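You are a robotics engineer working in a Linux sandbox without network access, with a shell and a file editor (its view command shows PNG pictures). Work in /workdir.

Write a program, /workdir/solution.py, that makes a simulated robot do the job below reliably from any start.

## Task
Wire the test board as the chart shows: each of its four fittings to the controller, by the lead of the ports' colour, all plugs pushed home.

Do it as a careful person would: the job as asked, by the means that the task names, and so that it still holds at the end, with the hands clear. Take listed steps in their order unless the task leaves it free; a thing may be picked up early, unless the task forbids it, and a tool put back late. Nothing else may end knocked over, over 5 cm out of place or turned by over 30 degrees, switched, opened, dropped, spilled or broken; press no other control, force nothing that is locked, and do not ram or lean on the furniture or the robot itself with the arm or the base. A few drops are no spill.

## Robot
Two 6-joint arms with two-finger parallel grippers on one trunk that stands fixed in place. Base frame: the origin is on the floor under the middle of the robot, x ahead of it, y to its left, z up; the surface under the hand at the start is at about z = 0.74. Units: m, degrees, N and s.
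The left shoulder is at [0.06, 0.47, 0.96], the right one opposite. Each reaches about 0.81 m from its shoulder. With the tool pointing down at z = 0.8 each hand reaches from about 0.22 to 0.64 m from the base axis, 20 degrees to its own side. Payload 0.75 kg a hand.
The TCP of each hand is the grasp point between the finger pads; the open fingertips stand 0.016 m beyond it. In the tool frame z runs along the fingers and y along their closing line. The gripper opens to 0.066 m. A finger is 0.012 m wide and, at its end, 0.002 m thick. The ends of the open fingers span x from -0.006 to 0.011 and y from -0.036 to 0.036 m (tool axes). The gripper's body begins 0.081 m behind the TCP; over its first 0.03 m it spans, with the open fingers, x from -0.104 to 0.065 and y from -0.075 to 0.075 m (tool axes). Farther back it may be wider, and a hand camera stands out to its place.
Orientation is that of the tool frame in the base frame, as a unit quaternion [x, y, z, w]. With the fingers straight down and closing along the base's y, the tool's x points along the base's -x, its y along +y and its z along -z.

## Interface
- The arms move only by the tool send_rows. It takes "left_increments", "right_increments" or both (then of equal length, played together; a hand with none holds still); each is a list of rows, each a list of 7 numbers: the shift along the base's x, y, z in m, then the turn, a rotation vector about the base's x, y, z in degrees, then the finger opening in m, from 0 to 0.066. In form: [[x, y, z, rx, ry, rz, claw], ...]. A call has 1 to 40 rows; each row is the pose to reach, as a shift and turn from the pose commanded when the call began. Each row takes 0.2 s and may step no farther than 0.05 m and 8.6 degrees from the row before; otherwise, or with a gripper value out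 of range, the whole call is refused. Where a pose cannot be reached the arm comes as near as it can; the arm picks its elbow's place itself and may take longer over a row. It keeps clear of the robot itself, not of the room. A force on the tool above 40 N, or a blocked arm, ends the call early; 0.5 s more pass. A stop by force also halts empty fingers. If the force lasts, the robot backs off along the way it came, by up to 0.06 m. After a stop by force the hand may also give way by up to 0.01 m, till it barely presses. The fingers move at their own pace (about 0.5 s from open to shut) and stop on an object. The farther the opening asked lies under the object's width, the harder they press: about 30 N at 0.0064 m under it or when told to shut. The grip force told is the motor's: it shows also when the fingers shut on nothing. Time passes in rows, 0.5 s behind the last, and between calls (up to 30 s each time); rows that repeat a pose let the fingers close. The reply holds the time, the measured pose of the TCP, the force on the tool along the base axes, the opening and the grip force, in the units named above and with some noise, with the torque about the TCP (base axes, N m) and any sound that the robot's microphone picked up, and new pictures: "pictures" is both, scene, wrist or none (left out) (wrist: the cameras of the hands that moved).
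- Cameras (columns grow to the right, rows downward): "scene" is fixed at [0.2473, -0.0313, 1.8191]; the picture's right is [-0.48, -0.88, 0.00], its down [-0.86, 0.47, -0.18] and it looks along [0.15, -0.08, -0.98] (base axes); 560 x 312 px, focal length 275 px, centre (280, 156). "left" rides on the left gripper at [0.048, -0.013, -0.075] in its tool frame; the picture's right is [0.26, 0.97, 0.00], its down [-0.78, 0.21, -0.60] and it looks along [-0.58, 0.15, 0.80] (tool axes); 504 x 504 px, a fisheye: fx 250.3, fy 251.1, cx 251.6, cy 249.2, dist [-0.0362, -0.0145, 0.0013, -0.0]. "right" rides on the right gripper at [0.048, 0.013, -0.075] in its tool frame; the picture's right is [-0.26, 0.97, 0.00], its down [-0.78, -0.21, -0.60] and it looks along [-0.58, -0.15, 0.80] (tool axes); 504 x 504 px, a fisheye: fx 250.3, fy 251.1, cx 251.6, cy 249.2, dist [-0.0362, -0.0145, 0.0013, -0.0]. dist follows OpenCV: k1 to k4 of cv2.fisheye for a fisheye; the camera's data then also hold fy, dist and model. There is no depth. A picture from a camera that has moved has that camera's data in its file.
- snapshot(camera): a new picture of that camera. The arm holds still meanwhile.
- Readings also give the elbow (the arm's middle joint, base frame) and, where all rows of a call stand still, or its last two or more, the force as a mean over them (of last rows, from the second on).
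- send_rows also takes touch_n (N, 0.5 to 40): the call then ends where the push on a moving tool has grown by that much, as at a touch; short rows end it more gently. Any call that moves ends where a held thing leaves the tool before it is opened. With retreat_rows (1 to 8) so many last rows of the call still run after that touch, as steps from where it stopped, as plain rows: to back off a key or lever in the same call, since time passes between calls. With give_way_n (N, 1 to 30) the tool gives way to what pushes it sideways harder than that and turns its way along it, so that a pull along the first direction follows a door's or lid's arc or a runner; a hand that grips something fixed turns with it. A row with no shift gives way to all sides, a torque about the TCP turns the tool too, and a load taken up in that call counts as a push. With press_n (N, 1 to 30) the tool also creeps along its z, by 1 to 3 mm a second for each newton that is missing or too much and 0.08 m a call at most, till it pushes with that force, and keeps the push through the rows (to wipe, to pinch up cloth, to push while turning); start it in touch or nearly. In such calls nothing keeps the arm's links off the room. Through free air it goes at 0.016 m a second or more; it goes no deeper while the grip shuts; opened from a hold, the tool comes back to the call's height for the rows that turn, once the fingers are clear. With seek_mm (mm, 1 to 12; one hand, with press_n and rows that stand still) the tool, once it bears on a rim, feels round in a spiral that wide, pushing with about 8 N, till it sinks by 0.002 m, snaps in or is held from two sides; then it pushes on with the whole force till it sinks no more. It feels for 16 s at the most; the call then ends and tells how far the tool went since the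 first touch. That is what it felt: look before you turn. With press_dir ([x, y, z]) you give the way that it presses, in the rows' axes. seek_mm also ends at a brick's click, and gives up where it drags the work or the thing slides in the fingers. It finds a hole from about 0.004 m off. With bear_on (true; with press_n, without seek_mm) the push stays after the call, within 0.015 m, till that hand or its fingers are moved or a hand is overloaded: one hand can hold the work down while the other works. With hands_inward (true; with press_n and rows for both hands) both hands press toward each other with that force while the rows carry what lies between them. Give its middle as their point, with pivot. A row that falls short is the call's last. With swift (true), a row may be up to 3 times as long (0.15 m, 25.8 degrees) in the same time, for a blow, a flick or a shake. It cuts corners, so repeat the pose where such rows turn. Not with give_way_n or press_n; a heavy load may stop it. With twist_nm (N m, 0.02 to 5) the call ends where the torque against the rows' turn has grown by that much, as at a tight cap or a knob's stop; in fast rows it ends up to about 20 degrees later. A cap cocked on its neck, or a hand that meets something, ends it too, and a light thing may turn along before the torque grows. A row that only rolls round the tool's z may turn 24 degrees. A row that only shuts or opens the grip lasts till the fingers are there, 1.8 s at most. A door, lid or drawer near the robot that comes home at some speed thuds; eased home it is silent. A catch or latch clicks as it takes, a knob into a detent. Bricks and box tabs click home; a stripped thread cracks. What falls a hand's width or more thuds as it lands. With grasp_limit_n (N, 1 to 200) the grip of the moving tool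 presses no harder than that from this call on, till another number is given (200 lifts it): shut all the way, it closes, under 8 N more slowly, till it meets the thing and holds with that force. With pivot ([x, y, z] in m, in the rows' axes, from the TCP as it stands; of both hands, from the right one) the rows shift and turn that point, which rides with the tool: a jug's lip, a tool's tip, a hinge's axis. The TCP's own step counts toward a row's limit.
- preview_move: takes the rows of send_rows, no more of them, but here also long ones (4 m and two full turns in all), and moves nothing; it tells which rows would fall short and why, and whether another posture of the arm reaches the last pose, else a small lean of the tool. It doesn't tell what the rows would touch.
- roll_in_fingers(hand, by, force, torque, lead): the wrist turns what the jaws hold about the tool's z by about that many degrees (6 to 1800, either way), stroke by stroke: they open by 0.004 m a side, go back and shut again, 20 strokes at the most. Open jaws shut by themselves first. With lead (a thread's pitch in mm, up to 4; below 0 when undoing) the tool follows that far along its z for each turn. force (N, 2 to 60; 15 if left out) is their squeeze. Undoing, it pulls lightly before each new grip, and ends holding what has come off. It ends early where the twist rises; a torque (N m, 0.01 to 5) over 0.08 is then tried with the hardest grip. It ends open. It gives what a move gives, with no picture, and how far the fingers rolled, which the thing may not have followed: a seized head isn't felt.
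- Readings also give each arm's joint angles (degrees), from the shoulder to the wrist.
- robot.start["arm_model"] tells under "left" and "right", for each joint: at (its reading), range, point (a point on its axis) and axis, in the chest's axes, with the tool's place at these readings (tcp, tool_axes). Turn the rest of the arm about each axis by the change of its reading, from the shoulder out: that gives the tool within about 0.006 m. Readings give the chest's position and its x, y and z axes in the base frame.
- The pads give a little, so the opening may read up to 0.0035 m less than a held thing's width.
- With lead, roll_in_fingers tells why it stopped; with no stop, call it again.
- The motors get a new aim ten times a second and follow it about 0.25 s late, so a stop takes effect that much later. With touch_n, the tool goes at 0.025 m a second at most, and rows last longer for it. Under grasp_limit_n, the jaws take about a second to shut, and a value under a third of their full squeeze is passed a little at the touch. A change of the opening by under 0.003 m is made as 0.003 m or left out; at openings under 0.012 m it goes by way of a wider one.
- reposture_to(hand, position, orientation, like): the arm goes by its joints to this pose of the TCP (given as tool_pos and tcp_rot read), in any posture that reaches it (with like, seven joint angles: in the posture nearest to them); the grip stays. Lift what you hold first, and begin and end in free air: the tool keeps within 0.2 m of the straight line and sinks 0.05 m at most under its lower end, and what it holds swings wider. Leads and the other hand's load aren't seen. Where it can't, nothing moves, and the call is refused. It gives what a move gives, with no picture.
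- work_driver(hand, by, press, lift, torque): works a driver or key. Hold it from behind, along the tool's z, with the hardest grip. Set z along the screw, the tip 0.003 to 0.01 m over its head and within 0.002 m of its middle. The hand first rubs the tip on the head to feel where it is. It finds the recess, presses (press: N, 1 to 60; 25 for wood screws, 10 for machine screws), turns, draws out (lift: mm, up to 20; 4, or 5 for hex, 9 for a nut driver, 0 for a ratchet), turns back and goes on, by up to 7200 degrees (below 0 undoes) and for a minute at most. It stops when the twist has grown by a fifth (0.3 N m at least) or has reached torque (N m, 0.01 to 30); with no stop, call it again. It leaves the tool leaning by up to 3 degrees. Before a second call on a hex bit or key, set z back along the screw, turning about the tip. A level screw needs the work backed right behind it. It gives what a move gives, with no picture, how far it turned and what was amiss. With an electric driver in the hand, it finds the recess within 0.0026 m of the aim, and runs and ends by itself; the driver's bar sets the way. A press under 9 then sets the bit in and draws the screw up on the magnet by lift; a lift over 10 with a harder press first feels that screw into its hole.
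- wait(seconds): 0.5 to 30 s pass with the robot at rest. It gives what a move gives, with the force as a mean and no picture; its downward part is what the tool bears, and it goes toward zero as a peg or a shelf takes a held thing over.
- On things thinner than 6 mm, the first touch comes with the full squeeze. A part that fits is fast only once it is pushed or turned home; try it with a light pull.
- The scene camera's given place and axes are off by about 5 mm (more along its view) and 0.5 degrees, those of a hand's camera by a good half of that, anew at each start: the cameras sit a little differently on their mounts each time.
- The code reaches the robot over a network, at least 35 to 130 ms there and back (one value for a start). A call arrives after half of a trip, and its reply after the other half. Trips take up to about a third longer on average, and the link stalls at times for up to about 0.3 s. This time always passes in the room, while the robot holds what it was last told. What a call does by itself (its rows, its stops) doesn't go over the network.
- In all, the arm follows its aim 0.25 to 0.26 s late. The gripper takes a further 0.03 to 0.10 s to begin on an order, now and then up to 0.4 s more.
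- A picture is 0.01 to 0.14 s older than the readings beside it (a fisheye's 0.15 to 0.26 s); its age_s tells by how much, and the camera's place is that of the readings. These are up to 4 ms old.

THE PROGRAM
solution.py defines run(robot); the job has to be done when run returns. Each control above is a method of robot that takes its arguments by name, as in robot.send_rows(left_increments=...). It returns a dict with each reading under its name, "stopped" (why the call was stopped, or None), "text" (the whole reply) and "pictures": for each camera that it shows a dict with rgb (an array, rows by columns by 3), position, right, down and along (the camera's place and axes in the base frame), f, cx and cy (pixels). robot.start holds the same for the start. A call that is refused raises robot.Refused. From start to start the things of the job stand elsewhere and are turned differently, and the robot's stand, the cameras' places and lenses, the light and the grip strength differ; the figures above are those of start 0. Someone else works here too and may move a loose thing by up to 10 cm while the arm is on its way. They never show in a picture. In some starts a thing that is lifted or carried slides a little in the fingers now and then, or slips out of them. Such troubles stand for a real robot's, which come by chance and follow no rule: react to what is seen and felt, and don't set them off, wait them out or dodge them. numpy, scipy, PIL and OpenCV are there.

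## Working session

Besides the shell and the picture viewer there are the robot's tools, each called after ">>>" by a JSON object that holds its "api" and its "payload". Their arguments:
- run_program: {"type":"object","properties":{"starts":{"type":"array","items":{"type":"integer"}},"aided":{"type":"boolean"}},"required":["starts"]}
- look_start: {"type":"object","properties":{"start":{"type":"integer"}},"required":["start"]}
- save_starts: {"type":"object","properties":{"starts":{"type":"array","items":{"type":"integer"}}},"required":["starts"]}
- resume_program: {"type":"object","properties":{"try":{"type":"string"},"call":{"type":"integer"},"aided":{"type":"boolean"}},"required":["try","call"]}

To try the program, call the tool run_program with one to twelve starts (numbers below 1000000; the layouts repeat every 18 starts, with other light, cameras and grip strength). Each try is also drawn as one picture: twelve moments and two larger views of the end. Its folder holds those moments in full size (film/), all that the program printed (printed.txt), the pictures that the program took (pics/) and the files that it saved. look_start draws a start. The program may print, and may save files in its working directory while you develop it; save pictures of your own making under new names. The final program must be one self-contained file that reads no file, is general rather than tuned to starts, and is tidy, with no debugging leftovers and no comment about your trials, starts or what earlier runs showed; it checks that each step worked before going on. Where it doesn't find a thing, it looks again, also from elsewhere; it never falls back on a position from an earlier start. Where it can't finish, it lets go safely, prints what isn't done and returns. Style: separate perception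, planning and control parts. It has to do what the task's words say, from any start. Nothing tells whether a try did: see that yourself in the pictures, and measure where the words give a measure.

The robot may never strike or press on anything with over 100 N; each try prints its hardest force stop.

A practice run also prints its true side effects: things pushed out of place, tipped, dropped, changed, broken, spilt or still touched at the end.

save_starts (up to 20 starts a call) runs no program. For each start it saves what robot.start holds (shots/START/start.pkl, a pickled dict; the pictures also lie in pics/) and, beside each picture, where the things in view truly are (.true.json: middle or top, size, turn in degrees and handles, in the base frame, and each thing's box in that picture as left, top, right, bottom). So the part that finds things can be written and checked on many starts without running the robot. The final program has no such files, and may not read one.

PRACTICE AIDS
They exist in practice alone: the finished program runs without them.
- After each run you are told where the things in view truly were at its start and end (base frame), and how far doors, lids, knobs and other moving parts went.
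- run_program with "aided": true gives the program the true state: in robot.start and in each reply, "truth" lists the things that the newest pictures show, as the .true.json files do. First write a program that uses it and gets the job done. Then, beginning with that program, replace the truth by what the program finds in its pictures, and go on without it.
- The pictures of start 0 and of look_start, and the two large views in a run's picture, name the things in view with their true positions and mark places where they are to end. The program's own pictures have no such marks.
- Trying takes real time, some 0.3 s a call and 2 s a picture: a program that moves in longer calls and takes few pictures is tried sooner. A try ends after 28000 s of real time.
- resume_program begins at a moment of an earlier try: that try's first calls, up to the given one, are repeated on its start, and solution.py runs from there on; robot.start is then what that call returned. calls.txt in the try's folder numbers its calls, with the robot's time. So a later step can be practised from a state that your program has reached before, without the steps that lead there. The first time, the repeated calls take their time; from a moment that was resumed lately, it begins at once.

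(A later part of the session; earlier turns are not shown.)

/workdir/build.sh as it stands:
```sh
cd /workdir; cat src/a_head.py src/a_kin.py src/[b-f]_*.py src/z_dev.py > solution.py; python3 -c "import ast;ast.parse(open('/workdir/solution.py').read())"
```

```bash
cd /workdir && cat src/f_job.py
```

```text
# ---------------------------------------------------------------- the job

# Where a hand looks from: x, y (toward its own side), z, heading (toward its own side), pitch.
SURVEY = [(0.36, 0.36, 0.92, 0, 15), (0.38, 0.24, 0.87, 20, 18), (0.36, 0.15, 0.93, -20, 14),
          (0.38, 0.06, 0.87, 15, 25), (0.35, -0.03, 0.90, -10, 25)]
CLOSER_SURVEY = [(0.40, y, 0.86, 0, 18) for y in (0.33, 0.24, 0.15, 0.06)] + [(0.39, -0.02, 0.86, -5, 30)]
SEARCH = ([(0.38, y, 0.87, 0, 15) for y in (0.36, 0.2, 0.04)] + [(0.29, y, 0.88, 0, 0) for y in (0.04, 0.2, 0.36)]
          + [(0.33, 0.48, 0.9, 20, 10), (0.40, 0.28, 0.86, -25, 18), (0.39, 0.12, 0.86, 25, 20)])
PARKED = (0.28, 0.42, 0.97, 0, 10)
CARRY_Z = TABLE_Z + 0.085
OPENING, CORD_OPENING = 0.028, 0.018
PLUG_WIDTHS, CORD_WIDTHS = (0.0115, 0.015), (0.0005, 0.008)  # what the shut fingers read
EDGEWISE_WIDTHS = (0.0115, 0.0195)  # the same for a plug that lies rolled onto an edge
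AIMS = [(0, 0), (0, 0.002), (0, -0.002)]  # where to try a hole, beside and above its seen middle
LOOSENED = 0.0015  # a plug that has come out by this much is pushed in again
MOST_RELAYS, MOST_DRAWS = 4, 3  # for each lead
MOST_SURVEYS, MOST_SEARCHES, MOST_STEPS = 3, 3, 50


class Job:
    """Keeps the map of the table, and takes one checked step after another until every port has its plug."""

    def __init__(self, robot):
        self.arms = {side: Arm(robot, side) for side in SIDES}
        self.models = {side: arm.model for side, arm in self.arms.items()}
        self.board = Board(self.models)
        self.loose = {colour: [] for colour in COLOURS}  # the map of the plugs on the table
        self.hints = []  # (colour, place) where a plug that is not on the map was last known to be
        self.relays = {colour: [] for colour in COLOURS}  # the places from which plugs were moved aside
        self.draws = dict.fromkeys(COLOURS, 0)  # how often plugs were drawn out by their cords
        self.misses = []  # where the hand stood when taking a plug went wrong
        self.crossed = None  # the pairs of colours whose cords may be wound round each other
        self.surveys = self.vain_searches = 0
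        self.parked = set()

    # ------------------------------------------------------------ getting about

    @staticmethod
    def station(arm, x, y, z, heading, pitch):
        return Pose([x, arm.sign * y, z], frame(arm.sign * heading, pitch) @ TOOL_DOWN)

    @staticmethod
    def rise(arm):
        """Draws the empty fingers out of whatever they stand in, and goes up to where they meet nothing."""
        try:
            if arm.tool.p[2] < PORT_Z + 0.025:
                arm.move(arm.tool.shifted(-0.03 * arm.tool.R[:, 2]), step=0.01, touching=True)
            if arm.tool.p[2] < VIEW_Z - 0.015:
                arm.move(within_reach(arm.model, Pose([*arm.tool.p[:2], VIEW_Z], arm.tool.R)), step=0.02)
        except Setback:
            arm.lift(VIEW_Z - arm.tool.p[2])

    def park(self, arm):
        if arm.side not in self.parked:
            self.rise(arm)
            arm.move(self.station(arm, *PARKED))
            self.parked.add(arm.side)

    def use(self, side):
        """The arm of that side, raised, with the other one out of its way."""
        for arm in self.arms.values():
            if arm.side != side:
                self.park(arm)
        self.parked.discard(side)
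        self.rise(self.arms[side])
        return self.arms[side]

    def look(self, arm):
        view = arm.look()
        self.board.record(arm.side, arm.joints, view)
        return view

    def look_at(self, side, place):
        """Looks down at a place from close by, and maps the plugs that are seen."""
        arm = self.use(side)
        arm.opening = OPENING
        arm.move(within_reach(arm.model, viewpoint(arm.model, self.board, place)[1]))
        view = self.look(arm)
        self.note_plugs(view)
        return view

    # ------------------------------------------------------------ finding things

    def leads(self):
        return [Lead.of(self.board, self.loose, colour) for colour in COLOURS]

    def missing(self, colour):
        """How many loose plugs of a colour are not on the map."""
        return sum(port.colour == colour and not port.plugged for port in self.board.ports) - len(self.loose[colour])

    def forget(self, colour):
        """Takes a lead's plugs off the map, as they may have shifted."""
        self.hints += [(colour, plug.p) for plug in self.loose[colour]]
        self.loose[colour] = []

    def note_plugs(self, view):
        """Takes the loose plugs that a picture shows into the map, each in place of the nearest known one."""
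        for colour, known in self.loose.items():
            if not (known or self.missing(colour)):
                continue
            found = find_plugs(view, colour, functools.partial(self.board.open_table, view.pose.p, colour))
            for plug in sorted(found, key=lambda plug: -np.linalg.norm(plug.p - view.pose.p)):
                older = sorted((other for other in known if other not in found),
                               key=lambda other: np.linalg.norm(other.p - plug.p))
                if older and (not self.missing(colour) or np.linalg.norm(older[0].p - plug.p) < 0.014):
                    known.remove(older[0])
                if self.missing(colour):
                    known.append(plug)

    def survey(self):
        """Finds the eight ports, learns the arms' errors from them, and maps the plugs."""
        self.surveys += 1
        views = []
        for stations in (SURVEY, CLOSER_SURVEY):
            for side in SIDES:
                arm = self.use(side)
                for station in stations:
                    arm.move(self.station(arm, *station))
                    views.append((arm.model, arm.joints, self.look(arm)))
            self.board.gather_ports()
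            if self.board.complete:
                break
        if not self.board.ports:
            raise Setback("no port is to be seen")
        self.board.refine()
        for model, joints, view in views:
            view.pose = model.camera(joints, model.error)
            self.note_plugs(view)

    def follow_hints(self):
        """Looks for the plugs that are not on the map where they were last known to be."""
        while self.hints:
            colour, place = self.hints.pop()
            if self.missing(colour):
                side = min(SIDES, key=lambda s: viewpoint(self.models[s], self.board, place)[0]
                           + 5 * (s in self.parked))
                self.look_at(side, place)
                note("HINT", side, colour, self.missing(colour))

    def search(self):
        """Looks all over the table until a loose plug is known for every free port. Tells whether that came about."""
        for side, station in itertools.product(sorted(SIDES, key=lambda s: s in self.parked), SEARCH):
            if any(self.missing(colour) for colour in COLOURS):
                arm = self.use(side)
                arm.move(self.station(arm, *station))
                self.note_plugs(self.look(arm))
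                note("SEARCH", side, station, [self.missing(c) for c in COLOURS])
        return not any(self.missing(colour) for colour in COLOURS)

    def tangle(self, colours, leads):
        """Looks down on two leads. Returns their tangle, or None if their cords cannot be seen and followed."""
        points = np.vstack([lead.course for lead in leads])
        sides = [side for side, model in self.models.items() if model.joints_for(overview(model, points))[1]]
        if not sides:
            return None
        arm = self.use(min(sides, key=lambda s: 0.08 * (s in self.parked) - self.arms[s].sign * points[:, 1].mean()))
        arm.move(overview(arm.model, points))
        view = self.look(arm)
        cords = [trace_lead(view, colour, lead.ends) for colour, lead in zip(colours, leads)]
        if any(cord is None for cord in cords):
            note("NOTRACE", colours)
            return None
        knot = Tangle.of(leads, cords, first_on_top(view, colours, cords))
        note("KNOT", colours[0][0] + colours[1][0], len(crossings(*cords)[0]), *map(int, knot.counts), int(knot.cost))
        return knot

    def study_cords(self, leads):
        """The tangles, as they are now, of the leads that crossed when they were found."""
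        first, tangles = self.crossed is None, []
        pairs = dict(zip(itertools.combinations(COLOURS, 2), itertools.combinations(leads, 2)))
        if first:
            self.crossed = [colours for colours, (one, other) in pairs.items()
                            if crowding(one.course, other.course) > 0.05]
        for colours in list(self.crossed):
            pair = pairs[colours]
            if all(len(lead.ends) == 2 for lead in pair) and any(lead.loose for lead in pair):
                knot = self.tangle(colours, pair)
                if knot and first and not len(crossings(*knot.cords)[0]):
                    self.crossed.remove(colours)
                elif knot:
                    tangles.append(knot)
        return tangles

    def standout(self, port):
        """How far the plug in a port looks to stand out. If it is gone, the port is marked free and None returned."""
        for shift in (0.0, 0.025, -0.025):
            view = self.look_at(port.side, port.centre + frame(self.board.heading) @ [0, shift, 0])
            bare = any(colour == port.colour and np.linalg.norm(centre - port.centre) < 0.02
                       for colour, centre in find_rings(view, self.board.heading))
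            standout = None if bare else plug_standout(view, port.colour, self.board.seat(port))
            note("check", port.colour, standout, port.standout, bare, view=view, prior=self.board.seat(port))
            if standout is not None:
                return standout
            if bare:
                break
        port.plugged = False
        self.forget(port.colour)
        self.hints.append((port.colour, port.centre - 0.03 * self.board.axis))
        return None

    # ------------------------------------------------------------ one plug

    def hover(self, arm, colour, plug, grip):
        """Goes over a plug and looks. Returns the picture and the plug as it lies now; None if it is not there."""
        tool = within_reach(arm.model, grip.tool(plug).shifted(0.075 * UP - 0.015 * plug.R[:, 0]))
        arm.opening = OPENING
        arm.move(within_reach(arm.model, Pose([*tool.p[:2], VIEW_Z], tool.R)))
        arm.move(tool)
        view = self.look(arm)
        self.loose[colour].remove(plug)
        self.hints.append((colour, plug.p))
        self.note_plugs(view)
        near = sorted((other for other in self.loose[colour] if np.linalg.norm(other.p - plug.p) < 0.02),
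                      key=lambda other: np.linalg.norm(other.p - plug.p))
        for other in near:
            if turn_between(other, plug) < 15:
                return view, other
        tracked, share = track_plug([view], colour, plug, [0.005, 0.005, 0.003, 1, 5, 8])
        if near and share < 0.7:
            tracked, share = track_propped([view], colour, near[0])
        note("TRACKED", colour, share, turn_between(tracked, plug))
        return view, tracked if share > 0.7 and turn_between(tracked, plug) < 30 else None

    @staticmethod
    def shut(arm, colour, widths):
        arm.fingers(0)
        if not widths[0] < arm.width < widths[1]:
            raise Setback(f"the fingers shut to {arm.width:.4f} m, which is not the {colour} lead")

    def pick(self, arm, view, colour, plug, grip):
        """Takes a plug that a picture shows off the table, and returns its pose in the tool's frame."""
        arm.settle(grip.tool(plug).shifted(0.025 * UP), 0.0015, step=0.02)
        plug = self.measure_lying(arm, colour, plug, view)
        arm.move(grip.tool(plug).shifted(-0.003 * UP), step=0.006, touching=True)
        arm.relax()
        lying = arm.tool.inverse() @ self.measure_lying(arm, colour, plug)
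        self.shut(arm, colour, EDGEWISE_WIDTHS if np.abs(lying.R[1, 1:]).min() > 0.35 else PLUG_WIDTHS)
        note("held", (lying.p * 1000).round(1), turn_of(grip.held().R.T @ lying.R).round(1), arm.width)
        back = max(0.01, 0.08 - self.board.gap(arm.tool.p))
        arm.move(Pose([*(arm.tool.p - back * self.board.axis)[:2], CARRY_Z], arm.tool.R), step=0.015)
        pivot = np.degrees(np.arcsin(lying.R[:, 0] @ grip.held().R[:, 2]))
        squared = Pose(lying.p * [1, 0, 1], grip.held().R @ frame(0, pivot))
        view = arm.look()
        held = self.measure_held(arm, view, colour, squared)
        if self.draws[colour] < MOST_DRAWS and cord_over(view, colour, arm.tool @ held):
            self.draws[colour] += 0.5
            raise Setback(f"another cord is caught on the {colour} plug")
        return held

    def draw_out(self, arm, view, colour, plug, leads):
        """If the fingers cannot get at a plug, draws it out by its cord and returns its pose in the tool's frame."""

        def hindrance(hold, own, opening):
            misses = sum(np.linalg.norm((place - hold.p)[:2]) < 0.012 for place in self.misses)
            return (40 * clutter(view, colour, hold, own, opening / 2 + 0.003) + 20 * cramped(self.board, hold)
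                    + 4 * sum(lead.jostle(hold) for lead in leads) + 4 * misses)

        direct = hindrance(plug, BODY_HALF[1], OPENING)
        if direct < (3 if self.draws[colour] < MOST_DRAWS else 14):
            return None
        holds = [(hindrance(hold, CORD_RADIUS, CORD_OPENING) + (np.linalg.norm(hold.p - plug.p) / 0.06) ** 2, hold)
                 for hold in trace_cord(view, colour, plug)[1:]]
        cost, hold, grip = plan_draw(arm.model, self.board, holds)
        note("DRAW", colour, round(direct, 1), round(cost, 1), hold and np.linalg.norm(hold.p - plug.p), grip and grip.pitch)
        if cost > direct:
            return None
        self.draws[colour] += 1
        arm.opening = CORD_OPENING
        arm.move(grip.tool(hold).shifted(0.06 * UP))
        arm.settle(grip.tool(hold).shifted(0.02 * UP), 0.0015, step=0.015)
        arm.move(grip.tool(hold).shifted(-0.004 * UP), step=0.006, touching=True)
        arm.relax()
        self.shut(arm, colour, CORD_WIDTHS)
        note("CORDW", arm.width)
        length = np.linalg.norm(hold.p - plug.p)
        arm.move(arm.tool.shifted(0.025 * UP - (length + 0.01) * hold.R[:, 0]), step=0.01, touching=True)
        return grip.held() @ Pose([length, 0, 0], np.eye(3))

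    @staticmethod
    def measure_lying(arm, colour, expected, earlier=None):
        """Where a plug lies below the fingers; an earlier picture from elsewhere helps if it is propped up."""
        view = arm.look()
        plug, share = track_plug([view], colour, expected, [0.003, 0.003, 0.003, 1, 1, 5])
        if earlier and (share < 0.7 or plug.p[2] > LYING_Z + 0.005):
            plug, share = max((plug, share), track_propped([earlier, view], colour, expected), key=lambda fit: fit[1])
            note("PROPPED", colour, share, plug.p)
        note("pick", share, arm=arm, colour=colour, plug=plug, view=view, prior=expected)
        if share < 0.5:
            raise Setback(f"the {colour} plug is no longer where it was")
        return plug

    @staticmethod
    def measure_held(arm, view, colour, held):
        """The pose of the plug in the tool's frame. A roll about its round pin does not count."""
        if arm.width < 0.01:
            raise Setback(f"the {colour} plug slipped out of the fingers")
        rolled = Pose(np.zeros(3), frame(0, 0, 45 if arm.width > PLUG_WIDTHS[1] else 0))
        plug, share = track_held(view, colour, arm.tool @ held @ rolled)
        plug = plug @ rolled.inverse()
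        note("inhand", share, (held.inverse() @ arm.tool.inverse() @ plug).p.round(4) * 1000,
             turn_of(held.R.T @ arm.tool.R.T @ plug.R).round(1), arm=arm, colour=colour, plug=plug, view=view, prior=arm.tool @ held)
        if share < 0.5:
            raise Setback(f"the {colour} plug does not sit in the fingers as it should")
        return arm.tool.inverse() @ plug

    def push_home(self, arm, hole, held, roll):
        """Feeds the pin into a hole and pushes ever harder while it sticks. Tells whether the plug snapped in."""
        axis = self.board.axis

        def offset():
            return (arm.tool @ held).place([PIN_TIP, 0, 0]) - hole.centre

        def lean(depth, force):
            goal = self.board.seat(hole, -depth, roll) @ held.inverse()
            arm.lean(goal.shifted(trim), hole.centre, axis, force)

        trim = np.zeros(3)
        arm.move(self.board.seat(hole, 0.012, roll) @ held.inverse(), step=0.008)
        for depth in (-0.009, -0.0065, -0.004, -0.002):
            lean(depth, 0)
            trim -= 0.6 * np.clip(offset() - depth * axis, -0.003, 0.003)
            note("near", (offset() * 1000).round(1))
        note("before", (offset() * 1000).round(1), arm=arm, colour=hole.colour, plug=arm.tool @ held)
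        force, depth = 0, offset() @ axis
        for _ in range(20):
            lean(depth + 0.002, force)
            before, depth = depth, offset() @ axis
            note("step", force, (offset() * 1000).round(1))
            if depth - before < 0.0012:
                force += 3
            if "snap" in arm.heard or arm.stopped or force > (24 if depth > -0.001 else 12) or depth > 0.016:
                break
        snapped = "snap" in arm.heard
        note("push", (offset() * 1000).round(1), arm.heard, force, arm.stopped, arm=arm, colour=hole.colour, plug=arm.tool @ held)
        arm.relax()
        return snapped or "snap" in arm.heard

    def insert(self, arm, port, held):
        """Carries the held plug to its port and pushes it home. Returns its pose in the hand if it did not go in."""
        board, colour = self.board, port.colour
        cost, roll = best_roll(arm.model, board, port, held)
        if cost < np.inf:
            arm.move((board.seat(port, 0.05, roll) @ held.inverse()).shifted(0.035 * UP), step=0.02)
            arm.settle(board.seat(port, 0.032, roll) @ held.inverse(), 0.002, step=0.008)
            for aim in AIMS:
                view = arm.look()
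                held = self.measure_held(arm, view, colour, held)
                centre, share = fit_ring(view, colour, port.centre, board.heading, [0.0004, 0.003, 0.003])
                note("ring", share, ((centre - port.centre) * 1000).round(1), hole=port.centre)
                hole = Port(colour, (centre if share > 0.4 else port.centre) + frame(board.heading) @ [0, *aim])
                if self.push_home(arm, hole, held, roll):
                    port.plugged, port.side, port.joints = True, arm.side, arm.joints
                    return None
                arm.move(board.seat(port, 0.032, roll) @ held.inverse(), step=0.005, touching=True)
        port.failures += 1
        return held

    def lay_down(self, arm, colour, held, spots):
        """Lays the held plug on the best free spot that the arm reaches, and lets go."""
        _, spot = best_spot(arm.model, self.board, held, spots)
        if spot is None:
            raise Setback(f"there is no place to lay the {colour} plug down")
        note("LAY", spot.p, heading_of(spot.R[:, 0]))
        tool = spot @ held.inverse()
        arm.move(Pose([*arm.tool.p[:2], CARRY_Z], arm.tool.R), step=0.015)
        arm.move(Pose([*tool.p[:2], CARRY_Z], tool.R), step=0.02)
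        arm.move(tool.shifted(0.001 * UP), step=0.008, touching=True)
        arm.fingers(OPENING)
        self.hints.append((colour, spot.p))

    def let_go(self, arm, colour):
        """Opens the fingers; what they still hold is first lowered to the table, a little way back from the ports."""
        try:
            if arm.width > CORD_WIDTHS[0] and arm.tool.p[2] > PORT_Z - 0.01:
                tool = arm.tool.shifted(-max(0, 0.07 - self.board.gap(arm.tool.p)) * self.board.axis)
                arm.move(tool, step=0.008, touching=True)
                arm.move(Pose([*tool.p[:2], LYING_Z + TIP_HEIGHT + 0.004], tool.R), step=0.008, touching=True)
        finally:
            self.hints.append((colour, arm.tool.p))
            arm.fingers(OPENING)

    def bring(self, arm, move):
        """Takes a plug and brings it to its port or, where that is not meant or does not work, to a free spot."""
        port, colour, leads = move.port, move.port.colour, self.leads()
        view, plug = self.hover(arm, colour, move.plug, move.grip)
        if plug is None:
            note("MOVED", colour)
            port.failures += 0.2
            return
        self.forget(colour)
        if move.spots:
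            self.relays[colour].append(plug.p)
        held = self.draw_out(arm, view, colour, plug, leads)
        if held is None:
            held = self.pick(arm, view, colour, plug, move.grip)
            if not move.spots:
                held = self.insert(arm, port, held)
        if held:
            self.lay_down(arm, colour, held, move.spots or rate_spots(self.board, leads, move.plug, port))

    def carry_out(self, move):
        """Makes a move and checks a plug that it puts in. If it goes wrong, that is noted and the hand lets go."""
        arm, port = self.use(move.side), move.port
        try:
            self.bring(arm, move)
        except Setback:
            port.failures += 1
            self.misses.append(arm.tool.p)
            if arm.opening == 0:
                self.let_go(arm, port.colour)
            raise
        if port.plugged:
            arm.fingers(OPENING)
            port.standout = min(self.standout(port) or 0.0, 0.0003)

    def press_again(self, port, standout):
        """Takes a plug that has worked loose in its port as it was held before, and pushes it home again."""
        arm, axis = self.use(port.side), self.board.axis
        seated = arm.model.tool(port.joints)
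        tool = seated.shifted(-standout * axis)
        arm.move(within_reach(arm.model, Pose([*(tool.p - 0.03 * axis)[:2], VIEW_Z], tool.R)))
        arm.settle(tool.shifted(-0.03 * tool.R[:, 2]), 0.001, step=0.015)
        arm.settle(tool, 0.0015, step=0.005)
        try:
            arm.fingers(0)
            for force in range(3, 22, 3):
                if arm.width < PLUG_WIDTHS[0] or "snap" in arm.heard or arm.stopped:
                    break
                arm.lean(seated, port.centre, axis, force)
                note("again", force, ((arm.tool.p - seated.p) * 1000).round(1), arm.heard, arm.width)
            note("AGAIN", port.colour, standout, force, arm.heard)
            arm.relax()
        finally:
            arm.fingers(OPENING)

    # ------------------------------------------------------------ all of them

    def inspect(self):
        """Looks at every plug that was put in and presses on any that has come loose. Tells whether all were home."""
        home = True
        for port in sorted(self.board.ports, key=lambda port: port.side in self.parked):
            if port.plugged:
                standout = self.standout(port)
                if standout is None:
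                    home = False
                elif standout > port.standout + LOOSENED:
                    home = False
                    self.press_again(port, standout - port.standout)
                    port.standout = min(self.standout(port) or 0.0, port.standout + 0.001)
        return home

    def may_relay(self, colour, plug):
        """Whether moving a plug aside is still worth a try; it is not where its cord has sprung it back."""
        places = self.relays[colour]
        return len(places) < MOST_RELAYS and all(np.linalg.norm(place - plug.p) > 0.015 for place in places)

    def transfer(self):
        """Brings the map up to date, and makes the best next move; if there is none, maps the table anew."""
        self.follow_hints()
        if not self.vain_searches:
            self.vain_searches += not self.search()
        self.board.refine()
        leads = self.leads()
        tangles = self.study_cords(leads)
        note("map", job=self)
        move = next_move(self.models, self.board, leads, tangles, self.may_relay)
        if move is None:
            self.vain_searches += 1
            for colour in COLOURS:
                self.forget(colour)
            self.search()
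            return
        note("PLAN", move.port.colour, move.plug.p.round(3), round(heading_of(move.plug.R[:, 0])), "to", move.port.centre.round(3),
             move.side, move.grip.pitch, move.grip.roll, move.grip.swing, round(move.cost, 1), 0, bool(move.spots))
        self.carry_out(move)

    def step(self):
        """Does what is next. Tells whether every port that was found holds its plug."""
        ports = self.board.ports
        if not ports or not self.board.complete and self.surveys < MOST_SURVEYS:
            self.survey()
        elif all(port.plugged for port in ports) or any(arm.popped for arm in self.arms.values()):
            for arm in self.arms.values():
                arm.popped = False
            return self.inspect() and all(port.plugged for port in ports)
        else:
            self.transfer()
        return False

    def wire(self):
        """Takes steps until the job is done or nothing more can be done; then clears the hands away."""
        done, trouble = False, None
        for _ in range(MOST_STEPS):
            try:
                done = self.step()
            except Setback as setback:
                note("SETBACK", str(setback)[:80])
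                trouble = setback
            if done or self.vain_searches > MOST_SEARCHES or self.surveys > MOST_SURVEYS:
                break
        for arm in self.arms.values():
            with contextlib.suppress(Setback):
                self.park(arm)
        if not (done and self.board.complete):
            self.report(trouble)

    def report(self, trouble):
        """Prints what is not done."""
        counts = {colour: sum(port.plugged for port in self.board.ports if port.colour == colour) for colour in COLOURS}
        for colour, count in counts.items():
            if count < 2:
                print(f"Not done: the {colour} lead is plugged in at {count} of its 2 ends.")
        if min(counts.values()) == 2:
            print("Not done: all plugs are in, but not all could be confirmed to be home.")
        if trouble:
            print(f"The last setback: {trouble}.")


def run(robot):
    Job(robot).wire()
```

```bash
cd /workdir && sh build.sh && cat dev/s.py
```

```text
import sys,glob,pickle,re,numpy as np
np.set_printoptions(precision=1,suppress=True,linewidth=200)
V=len(sys.argv)>2
for d in sorted(glob.glob(f'/workdir/runs/{sys.argv[1]}*'),key=lambda d:int(d.split('start')[1])):
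    if V and sys.argv[2]!='all' and d.split('start')[1] not in sys.argv[2:]: continue
    try: LOG,C=pickle.load(open(d+'/log.pkl','rb'))
    except Exception: print(d,'no log'); continue
    out=[]
    for e in LOG:
        t,a=e['tag'],e['a']
        if t=='PLAN':
            s=('\n  %d %s%d,%d,%d>%d %s%d c%.0f'%(e['n'],a[0][0],a[1][0]*1000,a[1][1]*1000,a[2],a[4][1]*1000,a[5][0],a[6],a[9]) if V else '|%s'%a[0][0])+('T' if a[10] else '')+('~' if a[11] else '')
        elif t=='push': s='%s%d'%('+' if 'snap' in a[1] else 'X%s@%d '%(a[0],e['n']),a[2])
        elif t=='check':
            s='%s:%s'%(a[0][0],'BARE' if a[3] else 'none' if a[1] is None else '%.1f'%(a[1]*1000))
            if not V and a[1] is not None and a[1]<a[2]+0.0012: continue
        elif t=='SEARCH': s='S'
        elif t=='HINT': s='h' if not a[2] else 'h?'
        elif t in ('LAY','KNOT','NOTRACE','CORDW') and not V: continue
        elif t.isupper(): s='%s@%d(%s)'%(t,e['n'],' '.join(str(np.round(x,3).tolist() if isinstance(x,(np.ndarray,float)) else x) for x in a).replace("the ","")[:34])
        else: continue
        out.append(s)
    print(d.split('/')[-1],len(C),' '.join(out).replace('S S','SS').replace('S S','SS')[:3000 if V else 1400],'##',re.sub(r'\n',' / ',open(d+'/printed.txt').read())[-80:])
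```

>>> {"api": "run_program", "payload": {"starts": [100,406,424,404,411,412], "aided": true}}

```text
start 100: the program ran to its end; ended at 776 s after 511 calls; force stops 0; side effects: none; picture: runs/038_start100/film.png
truly, at the start (base frame, m): red lead middle [0.342, -0.026, 0.745]; red plug middle [0.419, 0.069, 0.747], turned -53.0 degrees; red plug middle [0.449, 0.016, 0.747], turned -52.0 degrees; yellow lead middle [0.283, 0.259, 0.743]; yellow plug middle [0.399, 0.284, 0.747], turned -93.0 degrees; yellow plug middle [0.397, 0.224, 0.747], turned -93.0 degrees; blue lead middle [0.325, -0.139, 0.743]; blue plug middle [0.414, -0.217, 0.747], turned -118.0 degrees; blue plug middle [0.442, -0.164, 0.747], turned -118.0 degrees; green lead middle [0.311, -0.048, 0.744]; green plug middle [0.424, -0.086, 0.747], turned -96.0 degrees; green plug middle [0.427, -0.028, 0.747], turned -92.0 degrees
truly, at the end (base frame, m): red lead middle [0.391, 0.172, 0.765]; red plug middle [0.479, 0.31, 0.778], turned -90.0 degrees; red plug middle [0.479, 0.035, 0.778], turned -91.0 degrees; yellow lead middle [0.368, 0.142, 0.758]; yellow plug middle [0.479, 0.2, 0.778], turned -90.0 degrees; yellow plug middle [0.479, 0.085, 0.779], turned -90.0 degrees; blue lead middle [0.368, -0.121, 0.76]; blue plug middle [0.479, -0.18, 0.78], turned -90.0 degrees; blue plug middle [0.479, -0.065, 0.78], turned -90.0 degrees; green lead middle [0.391, -0.151, 0.767]; green plug middle [0.479, -0.289, 0.779], turned -91.0 degrees; green plug middle [0.479, -0.015, 0.778], turned -90.0 degrees; brown box lid flap middle [0.375, 0.583, 0.741], turned to 0.0 degrees (shut 90.0, open 0.0); brown box right lid wing middle [0.264, 0.681, 0.741], turned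 to 0.0 degrees (shut 90.0, open 0.0); brown box lid middle [0.375, 0.685, 0.741], turned to 0.0 degrees (shut 90.0, open 0.0); brown box left lid wing middle [0.486, 0.681, 0.741], turned to 0.0 degrees (shut 90.0, open 0.0)
truly, parts that move: brown box lid flap turns from 90 (shut) to 0 (open) degrees: 0 at the start, 0 to 0 on the way, 0 at the end; brown box lid turns from 90 (shut) to 0 (open) degrees: 0 at the start, 0 to 0 on the way, 0 at the end; brown box right lid wing turns from 90 (shut) to 0 (open) degrees: 0 at the start, 0 to 0 on the way, 0 at the end; brown box left lid wing turns from 90 (shut) to 0 (open) degrees: 0 at the start, 0 to 0 on the way, 0 at the end

start 406: the program ran to its end; ended at 665 s after 439 calls; force stops 0; side effects: none; picture: runs/038_start406/film.png
truly, at the start (base frame, m): red lead middle [0.342, -0.026, 0.745]; red plug middle [0.42, 0.069, 0.747], turned -53.0 degrees; red plug middle [0.449, 0.016, 0.747], turned -52.0 degrees; yellow lead middle [0.283, 0.259, 0.743]; yellow plug middle [0.399, 0.284, 0.747], turned -93.0 degrees; yellow plug middle [0.397, 0.224, 0.747], turned -93.0 degrees; blue lead middle [0.325, -0.139, 0.743]; blue plug middle [0.414, -0.217, 0.747], turned -118.0 degrees; blue plug middle [0.442, -0.164, 0.747], turned -118.0 degrees; green lead middle [0.311, -0.049, 0.744]; green plug middle [0.424, -0.086, 0.747], turned -96.0 degrees; green plug middle [0.427, -0.028, 0.747], turned -92.0 degrees
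truly, at the end (base frame, m): red lead middle [0.391, 0.174, 0.764]; red plug middle [0.478, 0.311, 0.778], turned -91.0 degrees; red plug middle [0.479, 0.035, 0.779], turned -90.0 degrees; yellow lead middle [0.368, 0.143, 0.757]; yellow plug middle [0.479, 0.2, 0.779], turned -90.0 degrees; yellow plug middle [0.479, 0.085, 0.778], turned -90.0 degrees; blue lead middle [0.368, -0.121, 0.758]; blue plug middle [0.479, -0.18, 0.779], turned -90.0 degrees; blue plug middle [0.479, -0.065, 0.778], turned -90.0 degrees; green lead middle [0.392, -0.151, 0.766]; green plug middle [0.479, -0.015, 0.779], turned -90.0 degrees; brown box lid flap middle [0.375, 0.583, 0.741], turned to 0.0 degrees (shut 90.0, open 0.0); brown box right lid wing middle [0.264, 0.681, 0.741], turned to 0.0 degrees (shut 90.0, open 0.0); brown box lid middle [0.375, 0.684, 0.741], turned to 0.0 degrees (shut 90.0, open 0.0); brown box left lid wing middle [0.486, 0.681, 0.741], turned to 0.0 degrees (shut 90.0, open 0.0); brown box right back ear middle [0.254, 0.791, 0.741], turned to 0.0 degrees (shut 90.0, open 0.0)
truly, parts that move: brown box lid flap turns from 90 (shut) to 0 (open) degrees: 0 at the start, 0 to 0 on the way, 0 at the end; brown box lid turns from 90 (shut) to 0 (open) degrees: 0 at the start, 0 to 0 on the way, 0 at the end; brown box right lid wing turns from 90 (shut) to 0 (open) degrees: 0 at the start, 0 to 0 on the way, 0 at the end; brown box left lid wing turns from 90 (shut) to 0 (open) degrees: 0 at the start, 0 to 0 on the way, 0 at the end; brown box right back ear turns from 90 (shut) to 0 (open) degrees: 0 at the start, 0 to 0 on the way, 0 at the end

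start 424: the program ran to its end; ended at 718 s after 469 calls; force stops 0; side effects: none; picture: runs/038_start424/film.png
truly, at the start (base frame, m): red lead middle [0.342, -0.026, 0.745]; red plug middle [0.42, 0.069, 0.747], turned -53.0 degrees; red plug middle [0.449, 0.016, 0.747], turned -52.0 degrees; yellow lead middle [0.283, 0.259, 0.743]; yellow plug middle [0.399, 0.284, 0.747], turned -93.0 degrees; yellow plug middle [0.397, 0.224, 0.747], turned -93.0 degrees; blue lead middle [0.325, -0.139, 0.743]; blue plug middle [0.414, -0.217, 0.747], turned -118.0 degrees; blue plug middle [0.442, -0.164, 0.747], turned -118.0 degrees; green lead middle [0.311, -0.049, 0.744]; green plug middle [0.424, -0.086, 0.747], turned -96.0 degrees; green plug middle [0.427, -0.028, 0.747], turned -92.0 degrees
truly, at the end (base frame, m): red lead middle [0.422, 0.177, 0.774]; red plug middle [0.479, 0.31, 0.778], turned -90.0 degrees; red plug middle [0.479, 0.036, 0.779], turned -92.0 degrees; yellow lead middle [0.368, 0.143, 0.759]; yellow plug middle [0.479, 0.2, 0.779], turned -90.0 degrees; yellow plug middle [0.479, 0.085, 0.779], turned -90.0 degrees; blue lead middle [0.368, -0.121, 0.758]; blue plug middle [0.479, -0.18, 0.778], turned -90.0 degrees; blue plug middle [0.479, -0.065, 0.78], turned -90.0 degrees; green lead middle [0.391, -0.152, 0.766]; green plug middle [0.479, -0.29, 0.779], turned -91.0 degrees; green plug middle [0.479, -0.015, 0.778], turned -90.0 degrees; brown box lid flap middle [0.375, 0.583, 0.741], turned to 0.0 degrees (shut 90.0, open 0.0); brown box right lid wing middle [0.264, 0.681, 0.741], turned to 0.0 degrees (shut 90.0, open 0.0); brown box lid middle [0.375, 0.684, 0.741], turned to 0.0 degrees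 (shut 90.0, open 0.0); brown box left lid wing middle [0.486, 0.681, 0.741], turned to 0.0 degrees (shut 90.0, open 0.0)
truly, parts that move: brown box lid flap turns from 90 (shut) to 0 (open) degrees: 0 at the start, 0 to 0 on the way, 0 at the end; brown box lid turns from 90 (shut) to 0 (open) degrees: 0 at the start, 0 to 0 on the way, 0 at the end; brown box right lid wing turns from 90 (shut) to 0 (open) degrees: 0 at the start, 0 to 0 on the way, 0 at the end; brown box left lid wing turns from 90 (shut) to 0 (open) degrees: 0 at the start, 0 to 0 on the way, 0 at the end

start 404: the program ran to its end; ended at 777 s after 544 calls; force stops 0; side effects: none; picture: runs/038_start404/film.png
truly, at the start (base frame, m): red lead middle [0.292, -0.03, 0.744]; red plug middle [0.366, 0.063, 0.747], turned -55.0 degrees; red plug middle [0.402, 0.014, 0.747], turned -54.0 degrees; yellow lead middle [0.342, 0.233, 0.743]; yellow plug middle [0.413, 0.329, 0.747], turned -51.0 degrees; yellow plug middle [0.45, 0.282, 0.747], turned -51.0 degrees; blue lead middle [0.296, -0.182, 0.743]; blue plug middle [0.412, -0.208, 0.747], turned -88.0 degrees; blue plug middle [0.41, -0.148, 0.747], turned -88.0 degrees; green lead middle [0.275, -0.058, 0.746]; green plug middle [0.381, -0.105, 0.747], turned -98.0 degrees; green plug middle [0.395, -0.049, 0.747], turned -95.0 degrees; wiring chart middle [0.74, -0.113, 0.873], turned -92.0 degrees
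truly, at the end (base frame, m): red lead middle [0.392, 0.171, 0.764]; red plug middle [0.479, 0.31, 0.779], turned -89.0 degrees; red plug middle [0.479, 0.035, 0.778], turned -177.0 degrees; yellow lead middle [0.367, 0.144, 0.759]; yellow plug middle [0.479, 0.2, 0.779], turned -90.0 degrees; yellow plug middle [0.479, 0.085, 0.778], turned -90.0 degrees; blue lead middle [0.368, -0.12, 0.757]; blue plug middle [0.479, -0.18, 0.778], turned -90.0 degrees; blue plug middle [0.479, -0.065, 0.778], turned -90.0 degrees; green lead middle [0.392, -0.151, 0.765]; green plug middle [0.479, -0.29, 0.779], turned -91.0 degrees; green plug middle [0.479, -0.015, 0.778], turned -89.0 degrees; brown box lid flap middle [0.375, 0.583, 0.741], turned to 0.0 degrees (shut 90.0, open 0.0); brown box lid middle [0.375, 0.684, 0.741], turned to 0.0 degrees (shut 90.0, open 0.0); brown box left lid wing middle [0.486, 0.681, 0.741], turned to 0.0 degrees (shut 90.0, open 0.0)
truly, parts that move: brown box lid flap turns from 90 (shut) to 0 (open) degrees: 0 at the start, 0 to 0 on the way, 0 at the end; brown box lid turns from 90 (shut) to 0 (open) degrees: 0 at the start, 0 to 0 on the way, 0 at the end; brown box right lid wing turns from 90 (shut) to 0 (open) degrees: 0 at the start, 0 to 0 on the way, 0 at the end; brown box left lid wing turns from 90 (shut) to 0 (open) degrees: 0 at the start, 0 to 0 on the way, 0 at the end

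start 411: the program ran to its end; ended at 650 s after 437 calls; force stops 0; side effects: none; picture: runs/038_start411/film.png
truly, at the start (base frame, m): red lead middle [0.371, 0.054, 0.743]; red plug middle [0.456, 0.139, 0.747], turned -65.0 degrees; red plug middle [0.485, 0.084, 0.747], turned -55.0 degrees; yellow lead middle [0.261, 0.185, 0.743]; yellow plug middle [0.356, 0.256, 0.747], turned -68.0 degrees; yellow plug middle [0.379, 0.201, 0.747], turned -68.0 degrees; blue lead middle [0.347, -0.057, 0.744]; blue plug middle [0.424, -0.149, 0.747], turned -123.0 degrees; blue plug middle [0.458, -0.097, 0.747], turned -125.0 degrees; green lead middle [0.293, 0.032, 0.745]; green plug middle [0.409, -0.02, 0.747], turned -99.0 degrees; green plug middle [0.404, 0.06, 0.747], turned -102.0 degrees; brown box lid flap middle [0.425, 0.633, 0.741], turned to 0.0 degrees (shut 90.0, open 0.0)
truly, at the end (base frame, m): red lead middle [0.446, 0.221, 0.767]; red plug middle [0.529, 0.36, 0.779], turned 136.0 degrees; red plug middle [0.529, 0.085, 0.779], turned 178.0 degrees; yellow lead middle [0.418, 0.198, 0.759]; yellow plug middle [0.529, 0.25, 0.779], turned -90.0 degrees; yellow plug middle [0.529, 0.135, 0.779], turned -90.0 degrees; blue lead middle [0.418, -0.071, 0.758]; blue plug middle [0.529, -0.13, 0.779], turned -90.0 degrees; blue plug middle [0.529, -0.015, 0.779], turned -90.0 degrees; green lead middle [0.442, -0.099, 0.766]; green plug middle [0.529, -0.24, 0.779], turned -90.0 degrees; green plug middle [0.529, 0.035, 0.778], turned -91.0 degrees; brown box lid flap middle [0.425, 0.633, 0.741], turned to 0.0 degrees (shut 90.0, open 0.0); brown box lid middle [0.425, 0.735, 0.741], turned to 0.0 degrees (shut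 90.0, open 0.0)
truly, parts that move: brown box lid flap turns from 90 (shut) to 0 (open) degrees: 0 at the start, 0 to 0 on the way, 0 at the end; brown box right lid wing turns from 90 (shut) to 0 (open) degrees: 0 at the start, 0 to 0 on the way, 0 at the end; brown box lid turns from 90 (shut) to 0 (open) degrees: 0 at the start, 0 to 0 on the way, 0 at the end; brown box left lid wing turns from 90 (shut) to 0 (open) degrees: 0 at the start, 0 to 0 on the way, 0 at the end

start 412: the program ran to its end; ended at 608 s after 412 calls; force stops 0; side effects: none; picture: runs/038_start412/film.png
truly, at the start (base frame, m): red lead middle [0.336, 0.248, 0.744]; red plug middle [0.451, 0.228, 0.747], turned -112.0 degrees; red plug middle [0.43, 0.172, 0.747], turned -116.0 degrees; yellow lead middle [0.315, 0.338, 0.744]; yellow plug middle [0.4, 0.423, 0.747], turned -58.0 degrees; yellow plug middle [0.428, 0.371, 0.747], turned -62.0 degrees; blue lead middle [0.329, -0.098, 0.743]; blue plug middle [0.409, -0.186, 0.747], turned -123.0 degrees; blue plug middle [0.442, -0.136, 0.747], turned -123.0 degrees; green lead middle [0.33, 0.036, 0.743]; green plug middle [0.448, 0.031, 0.747], turned -78.0 degrees; green plug middle [0.436, 0.09, 0.747], turned -78.0 degrees
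truly, at the end (base frame, m): red lead middle [0.391, 0.273, 0.764]; red plug middle [0.479, 0.41, 0.778], turned -90.0 degrees; red plug middle [0.479, 0.135, 0.779], turned -91.0 degrees; yellow lead middle [0.368, 0.245, 0.757]; yellow plug middle [0.479, 0.3, 0.778], turned -91.0 degrees; yellow plug middle [0.479, 0.185, 0.779], turned -91.0 degrees; blue lead middle [0.368, -0.023, 0.759]; blue plug middle [0.479, -0.08, 0.779], turned -90.0 degrees; blue plug middle [0.479, 0.035, 0.779], turned -90.0 degrees; green lead middle [0.392, -0.052, 0.764]; green plug middle [0.479, -0.19, 0.779], turned -90.0 degrees; green plug middle [0.479, 0.085, 0.779], turned -90.0 degrees; brown box lid flap middle [0.375, 0.683, 0.741], turned to 0.0 degrees (shut 90.0, open 0.0); brown box lid middle [0.375, 0.784, 0.741], turned to 0.0 degrees (shut 90.0, open 0.0)
truly, parts that move: brown box lid flap turns from 90 (shut) to 0 (open) degrees: 0 at the start, 0 to 0 on the way, 0 at the end; brown box right lid wing turns from 90 (shut) to 0 (open) degrees: 0 at the start, 0 to 0 on the way, 0 at the end; brown box lid turns from 90 (shut) to 0 (open) degrees: 0 at the start, 0 to 0 on the way, 0 at the end; brown box left lid wing turns from 90 (shut) to 0 (open) degrees: 0 at the start, 0 to 0 on the way, 0 at the end
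```

```bash
cd /workdir && python3 dev/s.py 038
```

```text
038_start100 510 |g~ h? h |r~ h |y +15 |y +15 |g +18 h |g~ DRAW@214(green 5.6 8.1 0.052 10) h |r~ h? h? h |r DRAW@264(red 3.6 1.0 0.058 10) h |r +18 |g~ h |b +15 |b +15 |r +12 |g +12 g:-1.9 END@510(8 ) ## 
038_start404 543 |g~ h? h |r~ h |r~ h |r~ h? h? h |g +12 |r +15 |y +15 |y +12 |g~ h |b +12 |b X[-5.7 -0.5 -1.4]@353 15 X[-4.7 -0.8 -0.4]@366 15 X[-6.4  0.7 -0.2]@379 15 h |r +12 |g~ h |b +12 |g +12 END@543(8 ) ## 
038_start406 438 |g~ h? h |r~ h |y +15 |y +15 |g +15 h |g~ DRAW@192(green 4.0 1.2 0.064 10) h |r +15 |b +15 |b +12 |r DRAW@326(red 10.1 1.2 0.064 10) h |r +12 r:1.6 |g +15 r:1.5 END@438(8 r-1,-1) ## 
038_start411 436 |r~ h |b +15 |y +12 h |y +12 |b +15 |g DRAW@219(green 4.9 2.9 0.076 10) h |g~ DRAW@242(green 5.7 2.2 0.088 10) h? h |g +12 h |r +12 |r +15 |g TRACKED@384(green 1.0 22.408) +15 END@436(8 ) ## 
038_start412 411 |g~ h |g +15 |r +15 h |b +12 |r~ h |y +12 |y DRAW@228(yellow 4.8 1.3 0.058 0) h |y +15 |b +15 |g +15 |r +12 END@411(8 ) ## 
038_start424 468 |g~ h? h |r~ h |y +12 |y +12 |g +15 h |g~ DRAW@198(green 6.1 7.6 0.04 10) h |g~ h |r +18 |r +15 |g~ h |b +18 |b +15 |g +15 END@468(8 ) ## 
```

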